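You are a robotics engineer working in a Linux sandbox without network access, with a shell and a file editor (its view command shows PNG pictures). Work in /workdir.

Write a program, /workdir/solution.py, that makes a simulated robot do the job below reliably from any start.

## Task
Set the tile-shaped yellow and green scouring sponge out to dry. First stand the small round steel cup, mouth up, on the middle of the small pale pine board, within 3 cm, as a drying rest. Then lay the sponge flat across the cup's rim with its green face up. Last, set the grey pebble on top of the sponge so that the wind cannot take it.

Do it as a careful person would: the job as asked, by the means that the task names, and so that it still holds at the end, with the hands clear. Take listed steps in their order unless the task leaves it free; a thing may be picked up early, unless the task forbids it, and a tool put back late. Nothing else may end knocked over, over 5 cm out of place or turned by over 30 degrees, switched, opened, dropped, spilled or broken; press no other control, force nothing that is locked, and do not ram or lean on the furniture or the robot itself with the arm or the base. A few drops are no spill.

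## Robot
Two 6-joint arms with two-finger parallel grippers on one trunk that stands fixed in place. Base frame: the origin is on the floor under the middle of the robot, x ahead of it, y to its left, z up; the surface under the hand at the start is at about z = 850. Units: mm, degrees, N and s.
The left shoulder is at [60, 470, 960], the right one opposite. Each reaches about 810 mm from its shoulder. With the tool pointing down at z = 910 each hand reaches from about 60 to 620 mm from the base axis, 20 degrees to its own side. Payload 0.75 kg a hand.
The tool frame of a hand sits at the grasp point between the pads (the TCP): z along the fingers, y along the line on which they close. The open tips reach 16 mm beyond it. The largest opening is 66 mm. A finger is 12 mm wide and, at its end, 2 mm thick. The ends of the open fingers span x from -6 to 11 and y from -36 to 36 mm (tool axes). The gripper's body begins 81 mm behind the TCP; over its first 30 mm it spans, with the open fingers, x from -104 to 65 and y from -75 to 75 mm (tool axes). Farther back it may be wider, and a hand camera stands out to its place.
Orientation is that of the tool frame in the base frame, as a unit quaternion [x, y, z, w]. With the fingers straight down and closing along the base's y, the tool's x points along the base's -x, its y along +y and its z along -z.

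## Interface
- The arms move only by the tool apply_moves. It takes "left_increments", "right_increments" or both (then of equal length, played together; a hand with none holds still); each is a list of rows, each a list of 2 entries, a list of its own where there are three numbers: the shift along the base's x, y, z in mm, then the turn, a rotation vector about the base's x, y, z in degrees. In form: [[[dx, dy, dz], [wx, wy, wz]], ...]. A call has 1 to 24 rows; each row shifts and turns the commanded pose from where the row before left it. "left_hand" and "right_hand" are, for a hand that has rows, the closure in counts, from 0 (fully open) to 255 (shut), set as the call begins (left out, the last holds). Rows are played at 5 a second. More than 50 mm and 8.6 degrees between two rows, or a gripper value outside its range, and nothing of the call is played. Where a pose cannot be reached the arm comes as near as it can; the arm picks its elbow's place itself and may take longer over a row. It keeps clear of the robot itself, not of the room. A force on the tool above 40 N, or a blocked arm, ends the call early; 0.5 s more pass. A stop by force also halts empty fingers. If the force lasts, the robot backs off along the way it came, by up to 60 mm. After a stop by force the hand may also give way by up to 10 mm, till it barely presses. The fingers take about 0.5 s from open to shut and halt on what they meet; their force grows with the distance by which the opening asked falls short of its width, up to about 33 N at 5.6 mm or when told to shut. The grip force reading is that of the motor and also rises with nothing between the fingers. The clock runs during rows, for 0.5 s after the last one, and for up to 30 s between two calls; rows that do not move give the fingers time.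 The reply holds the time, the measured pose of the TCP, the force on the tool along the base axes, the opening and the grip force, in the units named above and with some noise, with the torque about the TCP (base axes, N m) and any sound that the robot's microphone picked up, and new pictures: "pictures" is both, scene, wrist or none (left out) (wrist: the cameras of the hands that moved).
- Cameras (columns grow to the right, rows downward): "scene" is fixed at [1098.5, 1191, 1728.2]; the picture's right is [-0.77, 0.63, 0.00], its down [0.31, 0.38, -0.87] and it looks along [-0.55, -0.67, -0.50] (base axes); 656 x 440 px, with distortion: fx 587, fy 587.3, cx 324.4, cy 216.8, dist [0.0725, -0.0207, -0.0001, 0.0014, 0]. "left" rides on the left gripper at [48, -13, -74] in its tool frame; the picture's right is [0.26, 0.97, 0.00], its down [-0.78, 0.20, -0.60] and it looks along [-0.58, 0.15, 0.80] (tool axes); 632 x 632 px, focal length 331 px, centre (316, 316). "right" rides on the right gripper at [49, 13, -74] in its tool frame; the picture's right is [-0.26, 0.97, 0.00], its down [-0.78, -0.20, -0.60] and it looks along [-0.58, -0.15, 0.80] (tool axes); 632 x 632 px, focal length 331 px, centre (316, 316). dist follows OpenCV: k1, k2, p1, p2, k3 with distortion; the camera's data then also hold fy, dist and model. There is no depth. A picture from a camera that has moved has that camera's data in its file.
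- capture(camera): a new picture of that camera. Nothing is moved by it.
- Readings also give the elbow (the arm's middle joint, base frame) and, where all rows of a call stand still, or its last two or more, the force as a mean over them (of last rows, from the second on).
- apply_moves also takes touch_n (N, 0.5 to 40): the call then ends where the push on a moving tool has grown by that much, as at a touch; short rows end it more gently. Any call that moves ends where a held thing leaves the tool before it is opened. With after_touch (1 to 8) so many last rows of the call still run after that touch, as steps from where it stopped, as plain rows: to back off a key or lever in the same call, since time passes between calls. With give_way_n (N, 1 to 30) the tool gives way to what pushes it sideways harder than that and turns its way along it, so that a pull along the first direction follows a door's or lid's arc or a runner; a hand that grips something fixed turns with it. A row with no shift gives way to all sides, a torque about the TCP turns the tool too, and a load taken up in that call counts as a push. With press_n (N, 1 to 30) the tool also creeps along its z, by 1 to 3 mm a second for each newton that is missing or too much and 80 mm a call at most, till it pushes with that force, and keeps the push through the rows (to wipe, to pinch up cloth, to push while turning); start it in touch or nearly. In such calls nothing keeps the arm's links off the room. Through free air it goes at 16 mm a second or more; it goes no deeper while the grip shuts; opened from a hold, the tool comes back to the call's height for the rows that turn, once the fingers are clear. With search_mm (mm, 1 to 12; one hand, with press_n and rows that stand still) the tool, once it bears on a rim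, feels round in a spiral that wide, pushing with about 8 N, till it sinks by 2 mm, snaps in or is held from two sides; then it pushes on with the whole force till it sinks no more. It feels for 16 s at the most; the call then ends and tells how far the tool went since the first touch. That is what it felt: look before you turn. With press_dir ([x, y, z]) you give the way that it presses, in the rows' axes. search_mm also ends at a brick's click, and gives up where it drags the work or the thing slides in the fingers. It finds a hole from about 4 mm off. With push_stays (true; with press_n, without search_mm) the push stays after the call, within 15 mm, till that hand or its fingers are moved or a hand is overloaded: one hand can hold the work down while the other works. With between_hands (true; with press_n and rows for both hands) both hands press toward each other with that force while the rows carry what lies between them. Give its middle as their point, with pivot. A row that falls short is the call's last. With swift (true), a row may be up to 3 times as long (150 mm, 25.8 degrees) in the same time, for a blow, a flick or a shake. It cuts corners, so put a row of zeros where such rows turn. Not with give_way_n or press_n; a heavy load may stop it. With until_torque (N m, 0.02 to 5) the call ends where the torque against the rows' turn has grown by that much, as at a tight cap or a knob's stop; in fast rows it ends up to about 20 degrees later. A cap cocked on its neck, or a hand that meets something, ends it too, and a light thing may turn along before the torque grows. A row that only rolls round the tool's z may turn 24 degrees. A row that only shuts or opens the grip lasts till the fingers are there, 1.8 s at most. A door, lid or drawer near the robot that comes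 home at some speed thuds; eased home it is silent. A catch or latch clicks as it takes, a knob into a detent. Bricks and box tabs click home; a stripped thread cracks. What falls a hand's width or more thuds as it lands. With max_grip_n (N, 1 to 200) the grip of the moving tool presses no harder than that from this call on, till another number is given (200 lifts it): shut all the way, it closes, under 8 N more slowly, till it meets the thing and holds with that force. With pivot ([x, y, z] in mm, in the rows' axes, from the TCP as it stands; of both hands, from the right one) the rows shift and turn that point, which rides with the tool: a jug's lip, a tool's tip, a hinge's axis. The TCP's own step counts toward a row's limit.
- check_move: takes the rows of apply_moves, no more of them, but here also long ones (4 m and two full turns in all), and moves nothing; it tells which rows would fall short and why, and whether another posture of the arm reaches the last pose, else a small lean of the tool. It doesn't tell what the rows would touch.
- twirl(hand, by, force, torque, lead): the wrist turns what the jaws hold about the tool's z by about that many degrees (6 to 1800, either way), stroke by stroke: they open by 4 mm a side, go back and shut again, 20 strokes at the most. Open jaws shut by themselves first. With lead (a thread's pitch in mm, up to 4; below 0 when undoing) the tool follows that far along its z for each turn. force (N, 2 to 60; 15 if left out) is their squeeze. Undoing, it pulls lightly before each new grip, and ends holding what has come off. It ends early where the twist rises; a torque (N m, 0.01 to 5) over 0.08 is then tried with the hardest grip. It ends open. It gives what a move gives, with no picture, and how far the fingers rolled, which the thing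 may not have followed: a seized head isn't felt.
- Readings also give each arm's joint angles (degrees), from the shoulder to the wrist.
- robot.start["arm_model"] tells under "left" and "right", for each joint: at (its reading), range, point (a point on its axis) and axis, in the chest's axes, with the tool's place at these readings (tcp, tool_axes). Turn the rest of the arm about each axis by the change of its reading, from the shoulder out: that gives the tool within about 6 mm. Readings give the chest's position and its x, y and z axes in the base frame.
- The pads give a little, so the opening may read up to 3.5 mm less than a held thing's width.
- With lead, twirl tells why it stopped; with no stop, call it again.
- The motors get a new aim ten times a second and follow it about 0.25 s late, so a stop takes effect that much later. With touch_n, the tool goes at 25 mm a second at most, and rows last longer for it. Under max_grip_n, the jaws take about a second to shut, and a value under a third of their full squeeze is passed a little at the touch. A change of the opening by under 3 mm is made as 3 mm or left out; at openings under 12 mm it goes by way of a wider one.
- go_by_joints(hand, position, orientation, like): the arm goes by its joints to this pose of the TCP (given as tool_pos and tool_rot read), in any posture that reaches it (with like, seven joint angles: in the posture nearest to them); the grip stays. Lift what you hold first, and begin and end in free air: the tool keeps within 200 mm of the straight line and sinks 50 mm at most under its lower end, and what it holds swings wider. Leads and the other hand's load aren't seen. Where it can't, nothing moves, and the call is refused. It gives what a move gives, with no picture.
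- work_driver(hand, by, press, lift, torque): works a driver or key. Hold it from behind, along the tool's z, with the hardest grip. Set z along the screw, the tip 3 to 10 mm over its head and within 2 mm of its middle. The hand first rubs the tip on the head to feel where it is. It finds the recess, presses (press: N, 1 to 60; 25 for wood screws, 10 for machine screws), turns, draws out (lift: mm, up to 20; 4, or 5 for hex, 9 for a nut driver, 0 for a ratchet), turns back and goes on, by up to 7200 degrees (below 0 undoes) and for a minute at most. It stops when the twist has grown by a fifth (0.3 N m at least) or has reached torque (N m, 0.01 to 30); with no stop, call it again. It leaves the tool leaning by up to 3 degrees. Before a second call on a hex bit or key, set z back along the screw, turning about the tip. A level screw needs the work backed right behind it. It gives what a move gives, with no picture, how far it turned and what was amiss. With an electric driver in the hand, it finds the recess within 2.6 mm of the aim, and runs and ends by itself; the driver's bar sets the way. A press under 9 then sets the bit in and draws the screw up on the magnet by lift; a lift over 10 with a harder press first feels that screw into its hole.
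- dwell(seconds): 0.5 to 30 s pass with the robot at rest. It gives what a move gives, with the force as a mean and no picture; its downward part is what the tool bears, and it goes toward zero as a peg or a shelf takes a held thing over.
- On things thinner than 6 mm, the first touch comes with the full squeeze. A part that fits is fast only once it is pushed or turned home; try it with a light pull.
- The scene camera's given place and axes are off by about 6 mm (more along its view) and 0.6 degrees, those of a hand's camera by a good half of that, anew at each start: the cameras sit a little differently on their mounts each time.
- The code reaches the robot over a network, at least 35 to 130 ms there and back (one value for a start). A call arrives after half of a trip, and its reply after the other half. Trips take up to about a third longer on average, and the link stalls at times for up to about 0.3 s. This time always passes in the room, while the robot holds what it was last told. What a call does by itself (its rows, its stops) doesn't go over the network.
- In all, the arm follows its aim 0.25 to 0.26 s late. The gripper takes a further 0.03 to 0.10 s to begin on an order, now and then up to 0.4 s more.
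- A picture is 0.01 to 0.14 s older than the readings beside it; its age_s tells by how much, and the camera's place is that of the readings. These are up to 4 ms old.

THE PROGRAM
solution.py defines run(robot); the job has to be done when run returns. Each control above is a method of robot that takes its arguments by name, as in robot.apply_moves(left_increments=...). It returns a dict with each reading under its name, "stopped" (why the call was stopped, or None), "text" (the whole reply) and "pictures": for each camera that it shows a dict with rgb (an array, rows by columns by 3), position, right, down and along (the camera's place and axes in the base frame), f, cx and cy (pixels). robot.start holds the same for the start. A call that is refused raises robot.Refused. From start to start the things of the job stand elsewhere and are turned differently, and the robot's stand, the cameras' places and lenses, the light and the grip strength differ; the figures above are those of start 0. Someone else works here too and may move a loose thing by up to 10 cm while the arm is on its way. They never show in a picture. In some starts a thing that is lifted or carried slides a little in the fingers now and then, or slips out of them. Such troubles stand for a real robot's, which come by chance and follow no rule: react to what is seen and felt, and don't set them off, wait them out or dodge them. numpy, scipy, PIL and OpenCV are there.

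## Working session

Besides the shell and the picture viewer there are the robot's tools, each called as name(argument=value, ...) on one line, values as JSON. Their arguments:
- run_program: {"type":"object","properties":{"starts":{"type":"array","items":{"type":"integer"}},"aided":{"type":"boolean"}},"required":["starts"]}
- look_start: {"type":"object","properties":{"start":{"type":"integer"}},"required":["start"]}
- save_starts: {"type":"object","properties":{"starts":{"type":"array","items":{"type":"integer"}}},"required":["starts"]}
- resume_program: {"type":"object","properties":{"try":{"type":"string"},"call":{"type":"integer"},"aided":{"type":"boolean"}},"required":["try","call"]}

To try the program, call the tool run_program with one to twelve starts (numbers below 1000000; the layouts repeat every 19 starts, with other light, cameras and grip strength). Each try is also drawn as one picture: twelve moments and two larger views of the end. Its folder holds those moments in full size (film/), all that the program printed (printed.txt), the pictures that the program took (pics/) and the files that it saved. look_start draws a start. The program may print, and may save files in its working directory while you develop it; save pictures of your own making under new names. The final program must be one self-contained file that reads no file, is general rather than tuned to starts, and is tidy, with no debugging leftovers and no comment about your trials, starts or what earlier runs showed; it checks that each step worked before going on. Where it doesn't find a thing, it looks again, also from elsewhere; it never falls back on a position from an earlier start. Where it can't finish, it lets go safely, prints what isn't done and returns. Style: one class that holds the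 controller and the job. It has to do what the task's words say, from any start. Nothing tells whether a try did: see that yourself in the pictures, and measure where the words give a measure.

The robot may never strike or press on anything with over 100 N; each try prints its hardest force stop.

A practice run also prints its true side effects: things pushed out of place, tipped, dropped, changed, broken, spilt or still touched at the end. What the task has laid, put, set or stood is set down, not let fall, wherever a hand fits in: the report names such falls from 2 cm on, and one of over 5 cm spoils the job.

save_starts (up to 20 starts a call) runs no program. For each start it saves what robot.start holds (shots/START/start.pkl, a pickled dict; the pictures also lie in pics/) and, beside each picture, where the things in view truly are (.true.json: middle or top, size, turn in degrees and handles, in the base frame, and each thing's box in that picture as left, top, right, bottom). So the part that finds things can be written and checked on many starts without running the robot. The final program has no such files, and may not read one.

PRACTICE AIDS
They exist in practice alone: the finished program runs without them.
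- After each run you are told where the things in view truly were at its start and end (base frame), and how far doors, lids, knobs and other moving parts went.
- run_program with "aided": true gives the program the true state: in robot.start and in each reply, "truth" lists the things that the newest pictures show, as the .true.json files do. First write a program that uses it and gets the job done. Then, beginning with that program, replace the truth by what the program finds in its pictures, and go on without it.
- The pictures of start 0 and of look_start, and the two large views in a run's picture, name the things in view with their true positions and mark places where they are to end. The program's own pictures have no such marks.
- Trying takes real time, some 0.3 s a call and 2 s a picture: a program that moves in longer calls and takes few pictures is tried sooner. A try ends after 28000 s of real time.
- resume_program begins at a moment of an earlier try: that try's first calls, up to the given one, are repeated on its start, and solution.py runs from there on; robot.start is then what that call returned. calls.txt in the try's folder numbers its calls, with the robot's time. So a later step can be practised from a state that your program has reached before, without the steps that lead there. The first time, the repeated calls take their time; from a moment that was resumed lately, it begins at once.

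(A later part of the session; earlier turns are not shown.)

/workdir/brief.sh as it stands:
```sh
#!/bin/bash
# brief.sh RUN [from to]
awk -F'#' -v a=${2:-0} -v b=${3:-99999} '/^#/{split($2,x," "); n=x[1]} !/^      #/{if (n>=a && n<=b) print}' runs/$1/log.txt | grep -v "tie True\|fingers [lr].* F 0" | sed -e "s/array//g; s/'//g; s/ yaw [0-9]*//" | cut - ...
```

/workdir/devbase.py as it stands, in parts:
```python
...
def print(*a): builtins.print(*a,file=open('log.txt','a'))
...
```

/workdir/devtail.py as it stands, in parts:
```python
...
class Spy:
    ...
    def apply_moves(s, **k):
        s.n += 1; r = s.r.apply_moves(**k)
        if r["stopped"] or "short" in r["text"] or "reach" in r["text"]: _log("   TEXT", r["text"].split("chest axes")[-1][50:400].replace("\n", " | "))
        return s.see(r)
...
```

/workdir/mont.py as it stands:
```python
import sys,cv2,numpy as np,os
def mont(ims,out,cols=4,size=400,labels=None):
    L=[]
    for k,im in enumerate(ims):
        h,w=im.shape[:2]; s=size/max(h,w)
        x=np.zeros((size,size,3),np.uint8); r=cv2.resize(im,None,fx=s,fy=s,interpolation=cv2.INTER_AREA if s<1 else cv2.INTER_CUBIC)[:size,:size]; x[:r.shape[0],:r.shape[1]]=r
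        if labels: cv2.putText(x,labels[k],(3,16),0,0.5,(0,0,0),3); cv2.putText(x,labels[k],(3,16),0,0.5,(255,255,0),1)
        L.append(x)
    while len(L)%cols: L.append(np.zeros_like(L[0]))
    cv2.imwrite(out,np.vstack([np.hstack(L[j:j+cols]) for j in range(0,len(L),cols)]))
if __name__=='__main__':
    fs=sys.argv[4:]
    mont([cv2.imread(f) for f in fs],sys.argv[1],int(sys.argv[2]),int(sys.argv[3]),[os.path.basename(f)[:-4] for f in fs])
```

run_program(starts=[342,344,345,349,350,353,358,360,361,362,363,364], aided=true)

```text
start 342: the program ran to its end; ended at 237 s after 171 calls; force stops 0; side effects: none; picture: runs/039_start342/film.png
truly, at the start (base frame, mm): pastry ring middle [557.0, 279.0, 865.0], turned -51.0 degrees; pine board middle [541.0, 7.0, 857.0], turned -96.0 degrees; scouring sponge middle [528.0, -211.0, 865.0]; cloth weight middle [379.0, 233.0, 867.0], turned 81.0 degrees
truly, at the end (base frame, mm): pastry ring middle [533.0, 8.0, 880.0], turned -25.0 degrees; pine board middle [541.0, 7.0, 857.0], turned -96.0 degrees; scouring sponge middle [528.0, -211.0, 865.0]; cloth weight middle [379.0, 233.0, 867.0], turned 81.0 degrees
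laid [483. 149. 881.] mouth 64
Done: the cup stands on the board, the sponge lies across it and the pebble on top.

start 344: the program ran to its end; ended at 278 s after 192 calls; force stops 0; side effects: none; picture: runs/039_start344/film.png
truly, at the start (base frame, mm): pastry ring middle [597.0, 109.0, 865.0], turned -150.0 degrees; pine board middle [448.0, -117.0, 857.0], turned -81.0 degrees; scouring sponge middle [340.0, -303.0, 865.0]; cloth weight middle [415.0, 239.0, 867.0], turned 23.0 degrees
truly, at the end (base frame, mm): pastry ring middle [442.0, -125.0, 880.0], turned 102.0 degrees; pine board middle [448.0, -117.0, 857.0], turned -81.0 degrees; scouring sponge middle [340.0, -303.0, 865.0]; cloth weight middle [415.0, 239.0, 867.0], turned 23.0 degrees
laid [432. 147. 881.] mouth -143
Done: the cup stands on the board, the sponge lies across it and the pebble on top.

start 345: the program ran to its end; ended at 125 s after 88 calls; force stops 1, the hardest at 40 N; side effects: pastry ring is still touched; picture: runs/039_start345/film.png
truly, at the start (base frame, mm): pastry ring middle [487.0, 180.0, 865.0], turned -21.0 degrees; pine board middle [478.0, -82.0, 857.0], turned 25.0 degrees; scouring sponge middle [509.0, -337.0, 865.0]; cloth weight middle [381.0, 165.0, 867.0], turned 31.0 degrees
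truly, at the end (base frame, mm): pastry ring middle [487.0, 181.0, 865.0], turned -30.0 degrees; pine board middle [478.0, -82.0, 857.0], turned 25.0 degrees; scouring sponge middle [509.0, -337.0, 865.0]; cloth weight middle [381.0, 165.0, 867.0], turned 31.0 degrees
harness: the left hand was stopped in row 2 (left hand): the force on the tool passed its limit at 40 N (the readings are from after the stop); the commanded pose is now the measured one
pot, h = opts[rng.integers(len(opts))]
                   ~~~~~~~~~~~~^^^^^^^^^^^
  File "numpy/random/_generator.pyx", line 677, in numpy.random._generator.Generator.integers
  File "numpy/random/_bounded_integers.pyx", line 1334, in numpy.random._bounded_integers._rand_int64
ValueError: high <= 0

start 349: the program ran to its end; ended at 271 s after 195 calls; force stops 0; side effects: none; picture: runs/039_start349/film.png
truly, at the start (base frame, mm): pastry ring middle [541.0, 185.0, 865.0], turned -172.0 degrees; pine board middle [447.0, -107.0, 857.0], turned 79.0 degrees; scouring sponge middle [375.0, -289.0, 865.0]; cloth weight middle [351.0, 132.0, 867.0], turned 75.0 degrees
truly, at the end (base frame, mm): pastry ring middle [444.0, -110.0, 880.0], turned 75.0 degrees; pine board middle [447.0, -107.0, 857.0], turned 79.0 degrees; scouring sponge middle [375.0, -289.0, 865.0]; cloth weight middle [351.0, 132.0, 867.0], turned 75.0 degrees
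harness: the cup is no longer where it was
laid [489. 176. 881.] mouth -134
Done: the cup stands on the board, the sponge lies across it and the pebble on top.

start 350: the program ran to its end; ended at 283 s after 206 calls; force stops 0; side effects: none; picture: runs/039_start350/film.png
truly, at the start (base frame, mm): pastry ring middle [495.0, 188.0, 865.0], turned -17.0 degrees; pine board middle [438.0, -95.0, 857.0], turned 110.0 degrees; scouring sponge middle [341.0, -327.0, 865.0]; cloth weight middle [340.0, 181.0, 867.0], turned -111.0 degrees
truly, at the end (base frame, mm): pastry ring middle [434.0, -90.0, 880.0], turned 18.0 degrees; pine board middle [438.0, -95.0, 857.0], turned 110.0 degrees; scouring sponge middle [341.0, -327.0, 865.0]; cloth weight middle [340.0, 181.0, 867.0], turned -111.0 degrees
harness: the cup slipped out of the fingers
laid [396.  94. 881.] mouth 55
Done: the cup stands on the board, the sponge lies across it and the pebble on top.

start 353: the program ran to its end; ended at 238 s after 158 calls; force stops 0; side effects: none; picture: runs/039_start353/film.png
truly, at the start (base frame, mm): pastry ring middle [539.0, 247.0, 865.0], turned -161.0 degrees; pine board middle [433.0, -62.0, 857.0], turned 0.0 degrees; scouring sponge middle [566.0, -279.0, 865.0]; cloth weight middle [392.0, 250.0, 867.0], turned 91.0 degrees
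truly, at the end (base frame, mm): pastry ring middle [433.0, -57.0, 880.0], turned -90.0 degrees; pine board middle [433.0, -62.0, 857.0], turned 0.0 degrees; scouring sponge middle [566.0, -279.0, 865.0]; cloth weight middle [392.0, 250.0, 867.0], turned 91.0 degrees
harness: the cup is no longer where it was
laid [520. 124. 881.] mouth 63
Mishap: the cup is no longer where it was
Done: the cup stands on the board, the sponge lies across it and the pebble on top.

start 358: the program ran to its end; ended at 108 s after 74 calls; force stops 1, the hardest at 40 N; side effects: none; picture: runs/039_start358/film.png
truly, at the start (base frame, mm): pastry ring middle [617.0, 218.0, 865.0], turned 111.0 degrees; pine board middle [531.0, -28.0, 857.0], turned 50.0 degrees; scouring sponge middle [491.0, -253.0, 865.0]; cloth weight middle [327.0, 194.0, 867.0], turned -127.0 degrees
truly, at the end (base frame, mm): pastry ring middle [534.0, 207.0, 865.0], turned 89.0 degrees; pine board middle [531.0, -28.0, 857.0], turned 50.0 degrees; scouring sponge middle [491.0, -253.0, 865.0]; open sandwich middle [942.0, 167.0, 881.0]
harness: the cup is no longer where it was
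harness: the left hand was stopped in row 3 (left hand): the force on the tool passed its limit at 40 N (the readings are from after the stop); the commanded pose is now the measured one
not laid

start 360: the program ran to its end; ended at 256 s after 182 calls; force stops 0; side effects: none; picture: runs/039_start360/film.png
truly, at the start (base frame, mm): pastry ring middle [655.0, 116.0, 865.0], turned 104.0 degrees; pine board middle [476.0, -87.0, 857.0], turned -67.0 degrees; scouring sponge middle [345.0, -328.0, 865.0]; cloth weight middle [327.0, 179.0, 867.0], turned 16.0 degrees
truly, at the end (base frame, mm): pastry ring middle [475.0, -82.0, 880.0], turned 134.0 degrees; pine board middle [476.0, -87.0, 857.0], turned -67.0 degrees; scouring sponge middle [345.0, -328.0, 865.0]; cloth weight middle [327.0, 179.0, 867.0], turned 16.0 degrees
laid [441. 149. 881.] mouth 22
Mishap: the cup is no longer where it was
Done: the cup stands on the board, the sponge lies across it and the pebble on top.

start 361: the program ran to its end; ended at 347 s after 262 calls; force stops 0; side effects: none; picture: runs/039_start361/film.png
truly, at the start (base frame, mm): pastry ring middle [557.0, 279.0, 865.0], turned -51.0 degrees; pine board middle [541.0, 7.0, 857.0], turned -96.0 degrees; scouring sponge middle [528.0, -211.0, 865.0]; cloth weight middle [379.0, 233.0, 867.0], turned 81.0 degrees
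truly, at the end (base frame, mm): pastry ring middle [495.0, -23.0, 880.0], turned 6.0 degrees; pine board middle [541.0, 3.0, 857.0], turned -95.0 degrees; scouring sponge middle [528.0, -211.0, 865.0]; cloth weight middle [379.0, 233.0, 867.0], turned 81.0 degrees
laid [420. 168. 881.] mouth 84
Mishap: the fingers do not get round the cup
Mishap: the fingers do not get round the cup
Mishap: the left hand does not get where it is sent
While clearing up: the left hand does not get where it is sent
Mishap: the left hand does not get where it is sent
Not done: the cup does not stand on the board's middle; the sponge does not lie across the cup; the pebble does not lie on the sponge

start 362: the program ran to its end; ended at 281 s after 191 calls; force stops 0; side effects: none; picture: runs/039_start362/film.png
truly, at the start (base frame, mm): pastry ring middle [677.0, 215.0, 865.0], turned -144.0 degrees; pine board middle [553.0, -38.0, 857.0], turned 96.0 degrees; scouring sponge middle [408.0, -333.0, 865.0]; cloth weight middle [490.0, 232.0, 867.0], turned -108.0 degrees
truly, at the end (base frame, mm): pastry ring middle [553.0, -41.0, 880.0], turned -79.0 degrees; pine board middle [553.0, -42.0, 857.0], turned 97.0 degrees; scouring sponge middle [408.0, -333.0, 865.0]; cloth weight middle [490.0, 232.0, 867.0], turned -108.0 degrees
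laid [480. 114. 881.] mouth 61
Done: the cup stands on the board, the sponge lies across it and the pebble on top.

start 363: the program ran to its end; ended at 202 s after 134 calls; force stops 0; side effects: none; picture: runs/039_start363/film.png
truly, at the start (base frame, mm): pastry ring middle [597.0, 109.0, 865.0], turned -150.0 degrees; pine board middle [448.0, -117.0, 857.0], turned -81.0 degrees; scouring sponge middle [340.0, -303.0, 865.0]; cloth weight middle [415.0, 239.0, 867.0], turned 23.0 degrees
truly, at the end (base frame, mm): pastry ring middle [445.0, -116.0, 880.0], turned 45.0 degrees; pine board middle [448.0, -117.0, 857.0], turned -81.0 degrees; scouring sponge middle [340.0, -303.0, 865.0]; cloth weight middle [415.0, 239.0, 867.0], turned 23.0 degrees
laid [469.  91. 881.] mouth -145
Done: the cup stands on the board, the sponge lies across it and the pebble on top.

start 364: the program ran to its end; ended at 238 s after 172 calls; force stops 0; side effects: none; picture: runs/039_start364/film.png
truly, at the start (base frame, mm): pastry ring middle [487.0, 180.0, 865.0], turned -21.0 degrees; pine board middle [478.0, -82.0, 857.0], turned 25.0 degrees; scouring sponge middle [509.0, -337.0, 865.0]; cloth weight middle [381.0, 165.0, 867.0], turned 31.0 degrees
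truly, at the end (base frame, mm): pastry ring middle [480.0, -83.0, 880.0], turned 60.0 degrees; pine board middle [478.0, -82.0, 857.0], turned 25.0 degrees; scouring sponge middle [509.0, -337.0, 865.0]; cloth weight middle [381.0, 165.0, 867.0], turned 31.0 degrees
laid [509. 145. 881.] mouth 66
Done: the cup stands on the board, the sponge lies across it and the pebble on top.
```

```bash
cd /workdir && grep -n -B4 -A1 "TEXT" runs/039_start345/log.txt | cut -c1-170 | head -12; echo; grep -n -B4 -A1 "TEXT" runs/039_start358/log.txt | cut -c1-170 | head -12; echo; W=190 ./brief.sh 039_start361 55 270 | head -90
```

```text
43-      #42 l by [ -0.8   1.4 -13. ] at [492.2 178.3 892.2] lag [ 0.8  0.4 -6.7] w 1.6 reach 581 F 14
44-      #43 l by [-0.2  0.  -8.6] at [493.1 177.9 892. ] lag [ -0.3   0.8 -15.1] w 1.6 reach 581 F 23
45-      #44 l by [-1.1  0.4 -8.5] at [493.3 178.  890.8] lag [ -1.6   1.1 -22.5] w 1.6 reach 581 F 34
46-      #45 l by [-1.3  0.3 -8. ] at [493.5 177.9 890.7] lag [ -3.1   1.5 -30.4] w 1.6 reach 581 F 31
47:   TEXT 0]] | stops so far: 1, the hardest at 40 N | stopped in row 2 (left hand): the force on the tool passed its limit at 40 N (the readings are from after the stop
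48-#46 TROUBLE RuntimeError: the left hand was stopped in row 2 (left hand): the force on the tool passed its limit at 40 N (the readings are from after the stop); the co

57-LAY -62 {'name': 'pastry ring', 'centre': [411.0, 194.0, 947.0], 'size': [72.0, 62.0, 31.0], 'yaw': -11.0, 'tilt': 74, 'foot_top_z': [899.0, 994.0]}
58-      #53 l by [  0.    0.  -29.8] at [432.4 177.5 912.6] lag [ 0.6  1.2 -3. ] w 1.3 reach 587 F 5
59-      #54 l by [ -0.1   2.  -20. ] at [433.5 177.9 906. ] lag [ -0.6   2.8 -16.4] w 1.3 reach 585 F 26
60-      #55 l by [ -1.2   1.6 -17. ] at [433.6 177.7 905.6] lag [ -1.9   4.6 -33. ] w 1.3 reach 585 F 31
61:   TEXT 0.0, 1.0]] | stops so far: 1, the hardest at 40 N | stopped in row 3 (left hand): the force on the tool passed its limit at 40 N (the readings are from after t
62-#56 TROUBLE RuntimeError: the left hand was stopped in row 3 (left hand): the force on the tool passed its limit at 40 N (the readings are from after the stop); the co

#55 search cup [527.8 188.3 876. ] sc 0.93 slant 7.7 -true [-2.2 -2.7 -4.5]
#57 follow cup [529.4 193.5 878.2] sc 0.96 slant 3.3 -true [-0.6  2.5 -2.3]
#61 follow cup [530.3 196.8 881.6] sc 0.96 slant 1.3 -true [0.3 5.8 1.1]
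#63 lowered, over goal [ 3.2 -1.8 -1.3]
#64 follow cup NONE
#64 search cup [528.2 194.4 883.6] sc 0.67 slant 2.0 -true [-1.8  3.4  3.1]
#69 follow cup [528.4 194.6 883.3] sc 0.71 slant 1.5 -true [-1.6  3.6  2.8]
#73 lowered, over goal [ 1.1 -1.3 -2.8]
#75 fingers left 2.7 F 25.7
LAY -31 {name: pastry ring, centre: [440.0, 161.0, 935.0], size: [72.0, 62.0, 31.0], yaw: -14.0, tilt: 61, foot_top_z: [887.0, 983.0]}
LAY -48 {name: pastry ring, centre: [435.0, 161.0, 933.0], size: [72.0, 62.0, 31.0], yaw: -6.0, tilt: 78, foot_top_z: [885.0, 981.0]}
#100 lowered, over goal [-0.1 -0.7 -1.9]
LAY down {name: pastry ring, centre: [435.0, 161.0, 882.0], size: [72.0, 62.0, 31.0], yaw: -7.0, tilt: 78, foot_top_z: [836.0, 929.0]}
   TEXT 0]]
LAID 83.81834072560727 {name: pastry ring, centre: [420.0, 168.0, 881.0], size: [72.0, 62.0, 31.0], yaw: 21.0, tilt: 89, foot_top_z: [834.0, 928.0]}
#110 STEPS 0 board [537.5   5.  865. ] {sponge: ([ 518., -218.,  880.]), pebble: ([376., 233., 868.]), cup: ([400., 168., 881.])} shift [0. 0. 0.] cup-board None
   TRUE cup-board [-121.   161.    31.5] sponge-cup [ 108.  -379.   -16.5] pebble-sponge [-149.   444.   -12.5]
#110 t=144.7 PLAN {cost: 7.9, kind: cup, hand: left, tilt: 35, side: -1, take: -86.5, put: -64.2, spot: None}
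#113 lying [416.5 168.5 874. ] sc 0.57 mouth 112 (([-3.5,  0.5, -7. ]), 89)
#115 lying [420.5 162.5 874. ] sc 0.61 mouth -67 (([ 0.5, -5.5, -7. ]), 89)
#117 lying [414.5 172.5 890. ] sc 0.58 mouth 120 (([-5.5,  4.5,  9. ]), 89)
#117 search cup NONE
   lying -> True
#118 fingers left 0.0 F 25.6
#123 lowered, over goal [ 1.   0.7 -1.2]
#132 TIPPED {name: pastry ring, centre: [443.0, 153.0, 865.0], size: [72.0, 62.0, 31.0], yaw: -29.0, tilt: 0, foot_top_z: [850.0, 881.0]}
#134 search cup [441.3 151.1 877.9] sc 0.86 slant 0.3 -true [-1.7 -1.9 -2.6]
#134 tie False [0. 0. 0.]
#137 t=186.7 PLAN {cost: 4.5, kind: cup, hand: left, tilt: 35, side: -1, take: 5.1, put: -64.3, spot: None}
#140 follow cup [439.4 157.  878.9] sc 0.89 slant 2.3 -true [-3.6  4.  -1.6]
#143 follow cup [442.  158.4 879.6] sc 0.90 slant 1.0 -true [-1.   5.4 -0.9]
#146 lowered, over goal [ 0.8  0.9 -5.1]
#147 follow cup [440.3 156.6 879.4] sc 0.83 slant 2.3 -true [-2.7  3.6 -1.1]
#153 follow cup [439.6 155.7 879. ] sc 0.76 slant 1.8 -true [-3.4  2.7 -1.5]
#161 lowered, over goal [-0.1 -0.3 10. ]
#161 TROUBLE RuntimeError: the fingers do not get round the cup
#168 STEPS 0 board [539.3  -2.4 865. ] {sponge: ([ 520., -221.,  880.]), pebble: ([378., 229., 868.]), cup: ([441., 150., 881.])} shift [ 1.8 -2.4  0. ] cup-board None
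   TRUE cup-board [-98.  149.   15.5] sponge-cup [  85.  -364.    -0.5] pebble-sponge [-149.   444.   -12.5]
#168 t=225.3 PLAN {cost: 6.5, kind: cup, hand: left, tilt: 35, side: -1, take: 5.0, put: -64.6, spot: None}
#171 lying [441.3 151.6 874. ] sc 0.65 mouth 176 (([-1.7, -1.4,  9. ]), 0)
#173 lying [439.3 155.6 882. ] sc 0.58 mouth -79 (([-3.7,  2.6, 17. ]), 0)
#175 lying [447.3 153.6 874. ] sc 0.56 mouth -142 (([4.3, 0.6, 9. ]), 0)
#177 lying [439.3 159.6 882. ] sc 0.63 mouth -86 (([-3.7,  6.6, 17. ]), 0)
#177 search cup [442.8 147.3 879.8] sc 0.93 slant 1.2 -true [-0.2 -5.7 -0.7]
   lying -> False
#179 search cup [442.2 147.  879.1] sc 0.92 slant 5.8 -true [-0.8 -6.  -1.4]
#179 t=242.0 PLAN {cost: 6.0, kind: cup, hand: left, tilt: 40, side: -1, take: 4.8, put: -44.7, spot: None}
#182 follow cup [440.8 156.3 874.8] sc 0.89 slant 3.6 -true [-2.2  3.3 -5.7]
#186 follow cup [440.  159.1 879.7] sc 0.93 slant 1.6 -true [-3.   6.1 -0.8]
#188 lowered, over goal [-1.2  2.  -2.9]
#189 follow cup [440.3 157.2 879. ] sc 0.83 slant 1.8 -true [-2.7  4.2 -1.5]
#191 follow cup [439.6 156.3 877.9] sc 0.81 slant 0.2 -true [-3.4  3.3 -2.6]
#200 lowered, over goal [-1.5  2.   9.2]
#200 TROUBLE RuntimeError: the fingers do not get round the cup
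#207 STEPS 0 board [540.2  -5.  865. ] {sponge: ([ 521., -223.,  880.]), pebble: ([379., 228., 868.]), cup: ([442., 147., 881.])} shift [ 2.7 -5.   0. ] cup-board None
   TRUE cup-board [-98.  150.   15.5] sponge-cup [  85.  -364.    -0.5] pebble-sponge [-149.   444.   -12.5]
#207 t=273.8 PLAN {cost: 6.4, kind: cup, hand: left, tilt: 40, side: -1, take: 4.8, put: -44.7, spot: None}
#210 lying [440.2 153.  882. ] sc 0.66 mouth 180 (([-2.8, -0. , 17. ]), 0)
#212 lying [440.2 159.  890. ] sc 0.61 mouth -82 (([-2.8,  6. , 25. ]), 0)
#214 lying [444.2 151.  874. ] sc 0.59 mouth 176 (([ 1.2, -2. ,  9. ]), 0)
#214 search cup [442.3 150.2 880.5] sc 0.88 slant 2.5 -true [-0.7 -2.8 -0. ]
   lying -> False
#217 search cup [442.5 149.9 878.7] sc 0.89 slant 2.9 -true [-0.5 -3.1 -1.8]
#217 t=290.2 PLAN {cost: 11.3, kind: cup, hand: left, tilt: 35, side: 1, take: -59.9, put: -24.5, spot: None}
#219 follow cup [446.9 154.7 885. ] sc 0.94 slant 1.0 -true [3.9 1.7 4.5]
#223 follow cup [445.7 154.6 884.8] sc 0.96 slant 0.2 -true [2.7 1.6 4.3]
#226 lowered, over goal [-0.  -0.4 -3.5]
#227 follow cup [446.7 155.1 884.6] sc 0.81 slant 0.2 -true [3.7 2.1 4.1]
#230 lowered, over goal [ 0.4 -0.1 -2.1]
#232 fingers left 9.8 F 22.5
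#245 lowered, over goal [ 1.5 -1.3  1.4]
#249 TROUBLE RuntimeError: the left hand does not get where it is sent
#254 TROUBLE RuntimeError: the left hand does not get where it is sent
#259 follow cup NONE
#259 search cup [494.3 -30.1 897.3] sc 0.96 slant 3.3 -true [-0.7 -7.1  1.8]
#262 STEPS 0 board [542.8  -4.3 865. ] {sponge: ([ 523., -223.,  880.]), pebble: ([377., 229., 868.]), cup: ([494., -30., 897.])} shift [ 5.3 -4.3  0. ] cup-board [-48.5 -25.7  32.3]
   TRUE cup-board [-46.  -26.   30.5] sponge-cup [  33.  -188.   -15.5] pebble-sponge [-149.   444.   -12.5]
```

```bash
cd /workdir && awk '/#227 follow/,0' runs/039_start361/log.txt | cut -c1-150 | head -60; python show.py 039_start361 150 262 310
```

```text
#227 follow cup [446.7 155.1 884.6] sc 0.81 slant 0.2 yaw 0 -true [3.7 2.1 4.1]
      #228 l by [  1.1   0.9 -18.2] at [474.2 174.6 893.2] lag [24.3 20.3 11.5] w 46.0 reach 412 F 6
      #229 l by [ -0.8  -0.7 -10. ] at [473.8 175.  883.4] lag [23.9 19.2 11.4] w 46.0 reach 411 F 7
      #230 l by [-0.4 -1.1 -7.2] at [473.8 173.8 876.2] lag [23.6 19.3 11.4] w 46.0 reach 410 F 7
#230 lowered, over goal [ 0.4 -0.1 -2.1]
#232 fingers left 9.8 F 22.5
#232 tie True [7.2 3.2 0. ]
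      #233 l by [ 0.   0.  43.9] at [466.8 176.8 897.6] lag [30.6 16.3 33.9] w 8.6 reach 416 F 9
      #234 l by [ 5.8 -4.2 21.9] at [474.6 172.7 918. ] lag [28.6 16.2 35.4] w 8.6 reach 430 F 10
      #235 l by [  60.9 -104.4    1.5] at [538.8  68.4 935.4] lag [25.3 16.1 19.5] w 8.2 reach 519 F 20
      #236 l by [ 17.7 -34.9  -8. ] at [557.2  30.9 926. ] lag [24.6 18.8 20.9] w 8.2 reach 563 F 25
      #237 l by [ -0.7   2.6 -25.3] at [556.4  29.7 902.2] lag [24.7 22.6 19.4] w 8.2 reach 560 F 13
      #238 l by [  0.1   3.8 -13.8] at [557.1  32.7 891.9] lag [24.1 23.5 15.9] w 8.6 reach 555 F 20
      #239 l by [-0.6  0.8 -9.4] at [557.6  32.5 891.8] lag [23.  24.5  6.5] w 9.0 reach 554 F 20
      #240 l by [-1.1  1.  -4.8] at [556.9  33.3 891.3] lag [22.5 24.7  2.3] w 9.0 reach 554 F 9
      #241 l by [-0.4  0.2 -4. ] at [555.9  34.5 891. ] lag [23.1 23.8 -1.4] w 9.0 reach 555 F 12
      #242 l by [ 0.6 -1.  -4. ] at [556.6  34.  890.4] lag [23.  23.3 -4.8] w 9.0 reach 556 F 23
      #243 l by [-0.1 -0.5 -4. ] at [556.9  33.8 890.1] lag [22.6 23.1 -8.5] w 9.0 reach 557 F 22
      #244 l by [-0.4 -0.3 -4. ] at [558.2  32.  888.9] lag [ 20.9  24.6 -11.3] w 9.4 reach 556 F 19
      #245 l by [0.  0.  6.5] at [558.   32.2 888.9] lag [21.1 24.4 -4.8] w 9.4 reach 556 F 15
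#245 lowered, over goal [ 1.5 -1.3  1.4]
#246 fingers left 30.0 F 0.1
      #247 l by [ 0.   0.  60.3] at [552.8  40.7 903.4] lag [26.3 15.9 41. ] w 30.4 reach 565 F 9
      #248 l by [-1.   0.6 29. ] at [552.2  41.3 924.4] lag [26.  15.9 49. ] w 30.4 reach 571 F 8
      #249 l by [-26.  -15.9 -49. ] at [526.1  25.4 888.5] lag [26.1 15.9 35.9] w 30.0 reach 552 F 25
#249 TROUBLE RuntimeError: the left hand does not get where it is sent
#250 fingers left 65.9 F 0.1
      #251 l by [ 0.  0. 45.] at [525.5  23.6 923. ] lag [26.7 17.7 46.4] w 65.9 reach 564 F 8
      #252 l by [-26.7 -17.7 -46.4] at [498.7   8.1 892.3] lag [26.8 15.5 30.7] w 65.9 reach 547 F 20
      #253 l by [ 0.   0.  60.2] at [500.    5.6 936.4] lag [25.5 18.  46.8] w 65.9 reach 564 F 8
      #254 l by [-25.5 -18.  -46.8] at [474.9 -13.1 908. ] lag [25.1 18.7 28.4] w 65.9 reach 551 F 15
#254 TROUBLE RuntimeError: the left hand does not get where it is sent
#255 fingers left 65.9 F 0.1
      #256 l by [ 0.  0. 45.] at [475.7 -13.  937.7] lag [24.3 18.6 43.7] w 65.9 reach 564 F 9
      #257 l by [-1.   0.1 14.6] at [475.6 -13.  950.5] lag [23.4 18.7 45.5] w 65.9 reach 568 F 8
      #258 l by [ 9.7 73.4 67.8] at [ 488.    55.9 1028.3] lag [20.7 23.2 35.5] w 65.9 reach 548 F 23
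#259 follow cup NONE
#259 search cup [494.3 -30.1 897.3] sc 0.96 slant 3.3 yaw 0 -true [-0.7 -7.1  1.8]
      #260 l by [-168.   664.1   56.7] at [ 317.4  721.1 1105.1] lag [23.3 22.1 15.4] w 65.9 reach 496 F 16
      #261 l by [  2.6  -1.1 -35.1] at [ 319.9  722.1 1070.7] lag [23.4 20.  14.7] w 65.9 reach 475 F 11
#262 tie True [ 5.3 -4.3  0. ]
#262 STEPS 0 board [542.8  -4.3 865. ] {'sponge': array([ 523., -223.,  880.]), 'pebble': array([377., 229., 868.]), 'cup': array([494., -30., 897.])}
   TRUE cup-board [-46.  -26.   30.5] sponge-cup [  33.  -188.   -15.5] pebble-sponge [-149.   444.   -12.5]
```

View /workdir/pics/a.png

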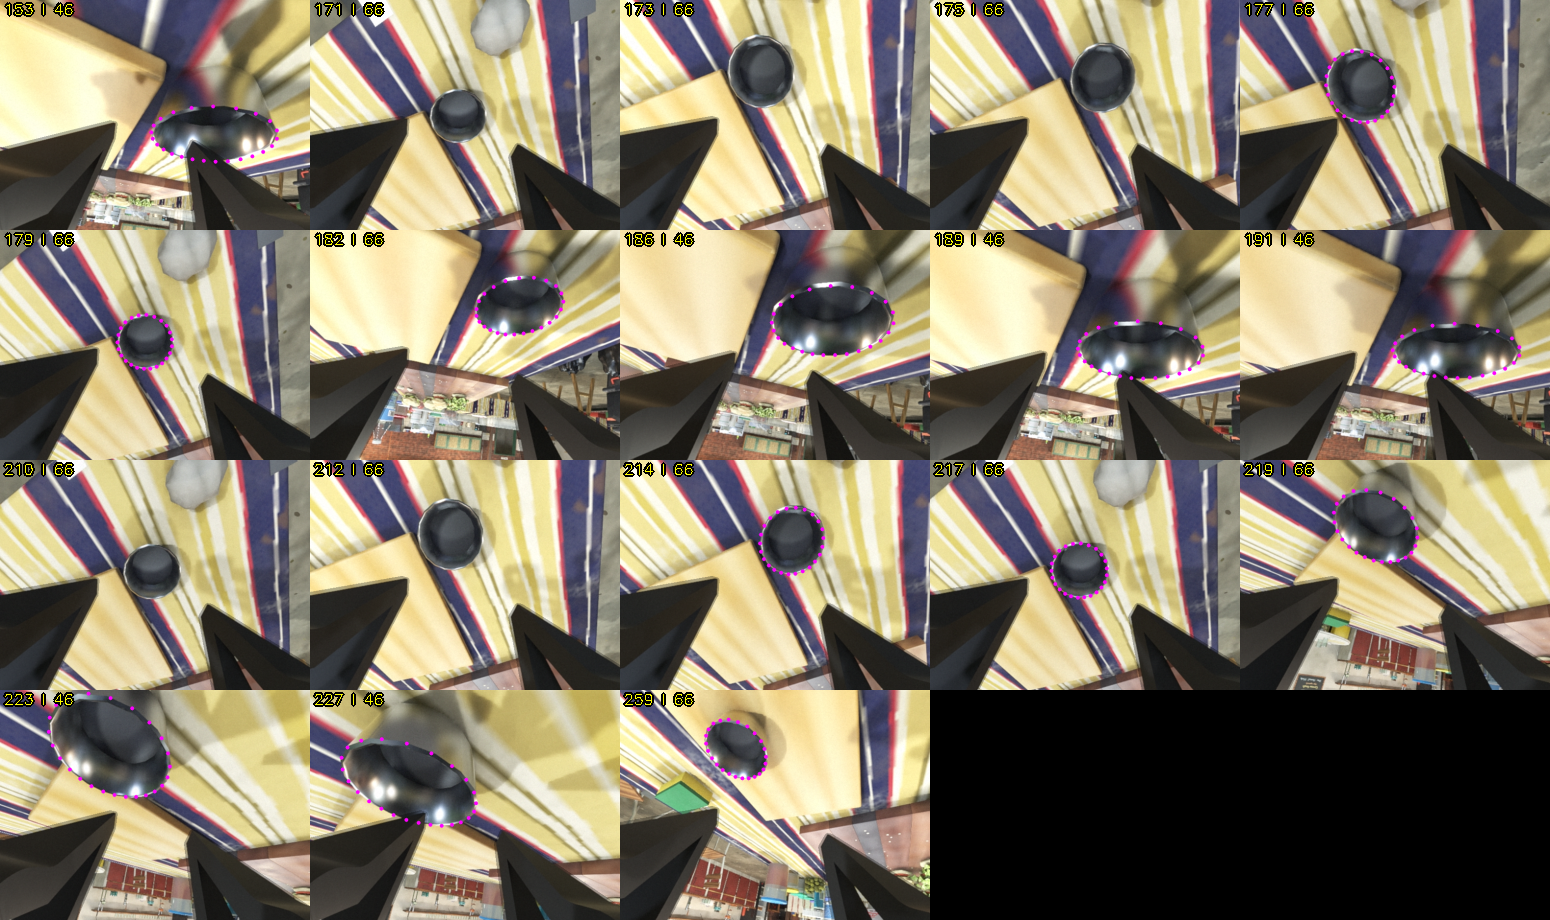

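```bash
cd /workdir && awk '/#100 lowered/,/#113 lying/' runs/039_start361/log.txt | cut -c1-150 | head -16; sed -n 100,108p runs/039_start361/calls.txt | cut -c1-400; ls runs/039_start361; grep -h "TEXT" runs/0[23]*/log.txt | sed -e 's/[0-9.]\+/N/g' | cut -c1-260 | sort | uniq -c | sort -rn | head
```

```text
#100 lowered, over goal [-0.1 -0.7 -1.9]
LAY down {'name': 'pastry ring', 'centre': [435.0, 161.0, 882.0], 'size': [72.0, 62.0, 31.0], 'yaw': -7.0, 'tilt': 78, 'foot_top_z': [836.0, 929.0]}
   TEXT 0]]
#102 fingers left 21.8 F 0.0
      #103 l by [ 3.8 34.8 22. ] at [466.1 204.9 874.5] lag [22.6 22.3 27.1] w 21.8 reach 439 F 15
      #104 l by [  0.    0.  105.5] at [464.5 207.1 975.8] lag [24.2 20.1 31.3] w 21.8 reach 459 F 7
      #105 l by [ 1.6 -2.2  4.2] at [467.5 206.4 981.9] lag [22.8 18.6 29.4] w 21.8 reach 464 F 8
#106 fingers left 65.9 F 0.0
LAID 83.81834072560727 {'name': 'pastry ring', 'centre': [420.0, 168.0, 881.0], 'size': [72.0, 62.0, 31.0], 'yaw': 21.0, 'tilt': 89, 'foot_top_z': [83
      #108 l by [-147.7  513.8  102.4] at [ 319.7  715.9 1098.4] lag [22.9 22.9 15.3] w 65.9 reach 506 F 11
      #109 l by [  0.3   4.1 -28.4] at [ 321.6  722.2 1066.3] lag [21.3 20.7 19. ] w 65.9 reach 473 F 17
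#110 STEPS 0 board [537.5   5.  865. ] {'sponge': array([ 518., -218.,  880.]), 'pebble': array([376., 233., 868.]), 'cup': array([400., 168., 881.])}
   TRUE cup-board [-121.   161.    31.5] sponge-cup [ 108.  -379.   -16.5] pebble-sponge [-149.   444.   -12.5]
#110 t=144.7 PLAN {'cost': 7.9, 'kind': 'cup', 'hand': 'left', 'tilt': 35, 'side': -1, 'take': -86.5, 'put': -64.2, 'spot': None}
      #111 l by [  56.4 -533.8  -45.3] at [ 376.   191.  1025.2] lag [23.4 18.1 14.8] w 65.9 reach 487 F 16
      #112 l by [  2.   -2.6 -19.2] at [ 375.8  186.5 1007.3] lag [25.6 20.  13.5] w 65.9 reach 487 F 9
100 131.7 s apply_moves
101 131.7 s capture
102 133.5 s apply_moves
103 134.7 s apply_moves
104 136.2 s apply_moves
105 137.2 s apply_moves
106 138.9 s apply_moves
107 139.0 s capture
108 143.5 s apply_moves
calls.txt
film
film.png
log.txt
pics
printed.txt
solution.py
views.pkl
     17    TEXT N]] | stopped in row N (left hand): the held thing left the tool; the commanded pose is now the measured one
      8    TEXT N]]
      5    TEXT N]] | stopped in row N (right hand): the held thing left the tool; the commanded pose is now the measured one
      4    TEXT N]] | stops so far: N, the hardest at N N | stopped in row N (right hand): the force on the tool passed its limit at N N (the readings are from after the stop); the commanded pose is now the measured one
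      2    TEXT N, -N, N]]
      1    TEXT N]] | stops so far: N, the hardest at N N | stopped in row N (left hand): the held thing left the tool; the commanded pose is now the measured one
      1    TEXT N]] | stops so far: N, the hardest at N N | stopped in row N (left hand): the force on the tool passed its limit at N N (the readings are from after the stop); the commanded pose is now the measured one
      1    TEXT N]] | heard: thud | stopped in row N (left hand): the held thing left the tool; the commanded pose is now the measured one
      1    TEXT N, N]] | stops so far: N, the hardest at N N | stopped in row N (right hand): the force on the tool passed its limit at N N (the readings are from after the stop); the commanded pose is now the measured one
      1    TEXT N, N]] | stops so far: N, the hardest at N N | stopped in row N (left hand): the force on the tool passed its limit at N N (the readings are from after the stop); the commanded pose is now the measured one
```

```bash
cd /workdir && grep -n -A3 "TEXT [-0-9., ]*\]\]$" runs/0[23]*/log.txt | cut -c1-170 | head -60
cp solution.py /tmp/harness_build.py
cat > solution.py <<'E'
import numpy as np
def run(robot):
    def go(rows, note):
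        r = robot.apply_moves(left_increments=rows)
        t = r["text"]
        print(note, r["left_tool_pos"], r["stopped"], "|", [l for l in t.split("\n") if not l.startswith(("left_", "right_", "chest", "time"))], r["left_joint angles"])
        return r
    Z = [[0,0,0],[0,0,0]]
    r = go([Z], "still"); print(sorted(r.keys()))
    go([[[30,0,0],[0,0,0]]]*9+[Z], "out 270")
    go([[[20,0,0],[0,0,0]]]*2+[Z], "out 40")
    go([[[20,0,0],[0,0,0]]]*2+[Z], "out 40")
    go([Z], "still")
    go([[[-20,0,0],[0,0,0]]]*2+[Z], "back 40")
    go([[[-30,0,0],[0,0,0]]]*10+[Z], "back 300")
    go([[[0,0,0],[0,5,0]]]*10+[Z], "pitch 50")
    go([[[0,0,0],[0,5,0]]]*4+[Z], "pitch 20")
    go([Z], "still")
    go([[[0,0,0],[0,-5,0]]]*14+[Z], "pitch back")
E
```

```text
runs/021_start119/log.txt:47:   TEXT 0]]
runs/021_start119/log.txt-48-#40 fingers left 30.6 F 0.0
runs/021_start119/log.txt-49-      #41 l by [ 0.   0.  62.4] at [363.9 -79.9 913.8] lag [ 4.9 -2.8 34.5] w 30.6 reach 565 F 8
runs/021_start119/log.txt-50-      #42 l by [ 0.5 -6.5 22.5] at [367.8 -86.8 957.8] lag [ 1.5 -2.4 13. ] w 30.6 reach 578 F 22
--
runs/022_start110/log.txt:124:   TEXT 0]]
runs/022_start110/log.txt-125-#104 fingers right 30.0 F 0.0
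runs/022_start110/log.txt-126-      #105 r by [ 0.  0. 65.] at [426.6 -66.7 918.9] lag [ 3.5  6.  23.2] w 30.0 reach 502 F 9
runs/022_start110/log.txt-127-      #106 r by [ 4.4  5.  17.5] at [431.6 -60.9 940.6] lag [ 2.9  5.2 19. ] w 30.0 reach 515 F 8
--
runs/029_start233/log.txt:48:   TEXT 0]]
runs/029_start233/log.txt-49-#41 fingers left 30.2 F 0.0
runs/029_start233/log.txt-50-      #42 l by [ 0.   0.  61.3] at [365.2 -89.4 914.2] lag [ 2.2 -5.2 35.3] w 30.2 reach 548 F 9
runs/029_start233/log.txt-51-      #43 l by [ 2.3 -5.3 23.3] at [368.4 -94.6 944.3] lag [ 1.3 -5.3 28.5] w 30.2 reach 560 F 10
--
runs/029_start238/log.txt:48:   TEXT 0]]
runs/029_start238/log.txt-49-#41 fingers left 29.7 F 0.0
runs/029_start238/log.txt-50-      #42 l by [ 0.   0.  63.6] at [533.2 -15.9 918.9] lag [ 0.  -5.5 39.5] w 29.7 reach 565 F 9
runs/029_start238/log.txt-51-      #43 l by [ 5.5 -0.9 27.5] at [536.6 -20.5 953.2] lag [ 2.1 -1.8 32.7] w 29.7 reach 577 F 11
--
runs/034_start304/log.txt:38:   TEXT 2, -0.0001, 1.0]]
runs/034_start304/log.txt-39-      #36 l by [  0.    0.  106.6] at [544.7 257.5 874. ] lag [-3.6 -1.1 95.5] w 14.6 reach 385 F 5
runs/034_start304/log.txt:40:   TEXT 7, -0.0001, 1.0]]
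runs/034_start304/log.txt-41-      #37 l by [  3.6   1.1 -95.5] at [550.6 256.1 873.8] lag [-5.9  1.4  0.2] w 14.4 reach 383 F 31
runs/034_start304/log.txt-42-Traceback (most recent call last):
runs/034_start304/log.txt-43-  File "solution.py", line 1328, in run
--
runs/038_start341/log.txt:59:   TEXT 0]]
runs/038_start341/log.txt-60-      #57 l by [46.  65.9 21.9] at [ 450.4  148.2 1008.7] lag [34.4 50.5 14.9] w 66.0 reach 605 F 3
runs/038_start341/log.txt:61:   TEXT 0]]
runs/038_start341/log.txt-62-      #58 l by [-34.4 -50.5 -14.9] at [446.1 145.5 996.5] lag [ 4.3  2.7 12.2] w 66.0 reach 604 F 16
runs/038_start341/log.txt-63-#58 TROUBLE RuntimeError: the left hand does not get where it is sent
runs/038_start341/log.txt-64-      #59 l by [-126.1  574.5   88.5] at [ 318.   717.8 1092.9] lag [6.3 4.9 4.3] w 66.0 reach 492 F 18
--
runs/039_start361/log.txt:54:   TEXT 0]]
runs/039_start361/log.txt-55-      #52 l by [38.  39.5 23.8] at [ 482.6  183.8 1003.8] lag [23.  21.9 21.6] w 65.9 reach 606 F 2
runs/039_start361/log.txt-56-      #53 l by [21.6 22.5  0. ] at [503.3 206.5 992.8] lag [23.9 21.7 32.6] w 65.9 reach 568 F 25
runs/039_start361/log.txt-57-      #54 l by [-1.8  1.2 13.2] at [ 502.1  207.3 1006.8] lag [23.3 22.1 31.8] w 65.9 reach 567 F 28
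--
runs/039_start361/log.txt:107:   TEXT 0]]
runs/039_start361/log.txt-108-#102 fingers left 21.8 F 0.0
runs/039_start361/log.txt-109-      #103 l by [ 3.8 34.8 22. ] at [466.1 204.9 874.5] lag [22.6 22.3 27.1] w 21.8 reach 439 F 15
runs/039_start361/log.txt-110-      #104 l by [  0.    0.  105.5] at [464.5 207.1 975.8] lag [24.2 20.1 31.3] w 21.8 reach 459 F 7
```

run_program(starts=[0], aided=true)

```text
start 0: the program ran to its end; ended at 18 s after 11 calls; force stops 0; side effects: none; picture: runs/040_start0/film.png
truly, at the start (base frame, mm): pastry ring middle [557.0, 279.0, 865.0], turned -51.0 degrees; pine board middle [541.0, 7.0, 857.0], turned -96.0 degrees; scouring sponge middle [528.0, -211.0, 865.0]; cloth weight middle [379.0, 233.0, 867.0], turned 81.0 degrees
truly, at the end (base frame, mm): pastry ring middle [557.0, 279.0, 865.0], turned -51.0 degrees; pine board middle [541.0, 7.0, 857.0], turned -96.0 degrees; scouring sponge middle [528.0, -211.0, 865.0]; cloth weight middle [379.0, 233.0, 867.0], turned 81.0 degrees
t joints allow a turn about the tool's z of: [120.0, -220.0]"] [-49.7, 2.9, 0.0, 80.5, 0.0, 98.7, -49.8]
['chest axes', 'chest position', "left joints allow a turn about the tool's z of", 'left_elbow', 'left_grasp_force', 'left_grip_width', 'left_joint angles', 'left_mean force', 'left_tool_pos', 'left_tool_rot', 'left_wrist_force', 'left_wrist_torque', 'pictures', 'right_elbow', 'right_grasp_force', 'right_grip_width', 'right_joint angles', 'right_mean force', 'right_tool_pos', 'right_tool_rot', 'right_wrist_force', 'right_wrist_torque', 'stopped', 'text', 'time', 'truth']
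out 270 [473.8, 750.4, 1092.6] None | ['left hand out of reach, approached as far as the arm can: row 7 (row 7: the arm is stretched; short by 32.0 mm and 0.0 degrees)', "left joints allow a turn about the tool's z of: [140.0, -200.0]"] [-34.2, 43.5, 0.0, 15.3, 0.2, 123.0, -34.1]
out 40 [474.7, 750.3, 1092.4] None | ['left hand out of reach, approached as far as the arm can: row 1 (row 1: joint 5 at its end (1 is at the shoulder); short by 18.0 mm and 0.0 degrees)', "left joints allow a turn about the tool's z of: [140.0, -200.0]"] [-34.1, 44.5, 0.0, 13.3, 0.2, 124.0, -34.0]
out 40 [475.3, 749.6, 1091.8] None | ['left hand out of reach, approached as far as the arm can: row 1 (row 1: the arm is stretched; short by 20.0 mm and 0.0 degrees)', "left joints allow a turn about the tool's z of: [140.0, -200.0]"] [-34.0, 44.8, 0.0, 12.9, 0.2, 124.2, -33.9]
still [475.4, 749.3, 1091.8] None | ["left joints allow a turn about the tool's z of: [140.0, -200.0]"] [-34.0, 44.8, 0.0, 12.8, 0.2, 124.3, -33.9]
back 40 [439.1, 750.5, 1078.6] None | ["left joints allow a turn about the tool's z of: [130.0, -210.0]"] [-36.6, 28.7, 0.0, 45.2, 0.2, 109.8, -36.5]
back 300 [136.7, 749.9, 1092.8] None | ["left joints allow a turn about the tool's z of: [100.0, -250.0]"] [-74.4, -11.3, 0.0, 96.2, -0.4, 97.5, -74.5]
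pitch 50 [135.3, 748.3, 1096.7] None | ["left joints allow a turn about the tool's z of: [110.0, -230.0]"] [-51.0, 0.9, 0.0, 95.6, -40.1, 114.7, -57.7]
pitch 20 [135.3, 747.8, 1096.4] None | ["left joints allow a turn about the tool's z of: [120.0, -230.0]"] [-46.8, 7.3, 0.0, 99.3, -52.9, 121.9, -55.0]
still [135.3, 747.8, 1096.4] None | ["left joints allow a turn about the tool's z of: [120.0, -230.0]"] [-46.8, 7.3, 0.0, 99.3, -52.9, 122.0, -55.0]
pitch back [136.5, 750.7, 1092.1] None | ["left joints allow a turn about the tool's z of: [100.0, -250.0]"] [-74.5, -11.1, 0.0, 96.1, -0.5, 97.5, -74.5]
```

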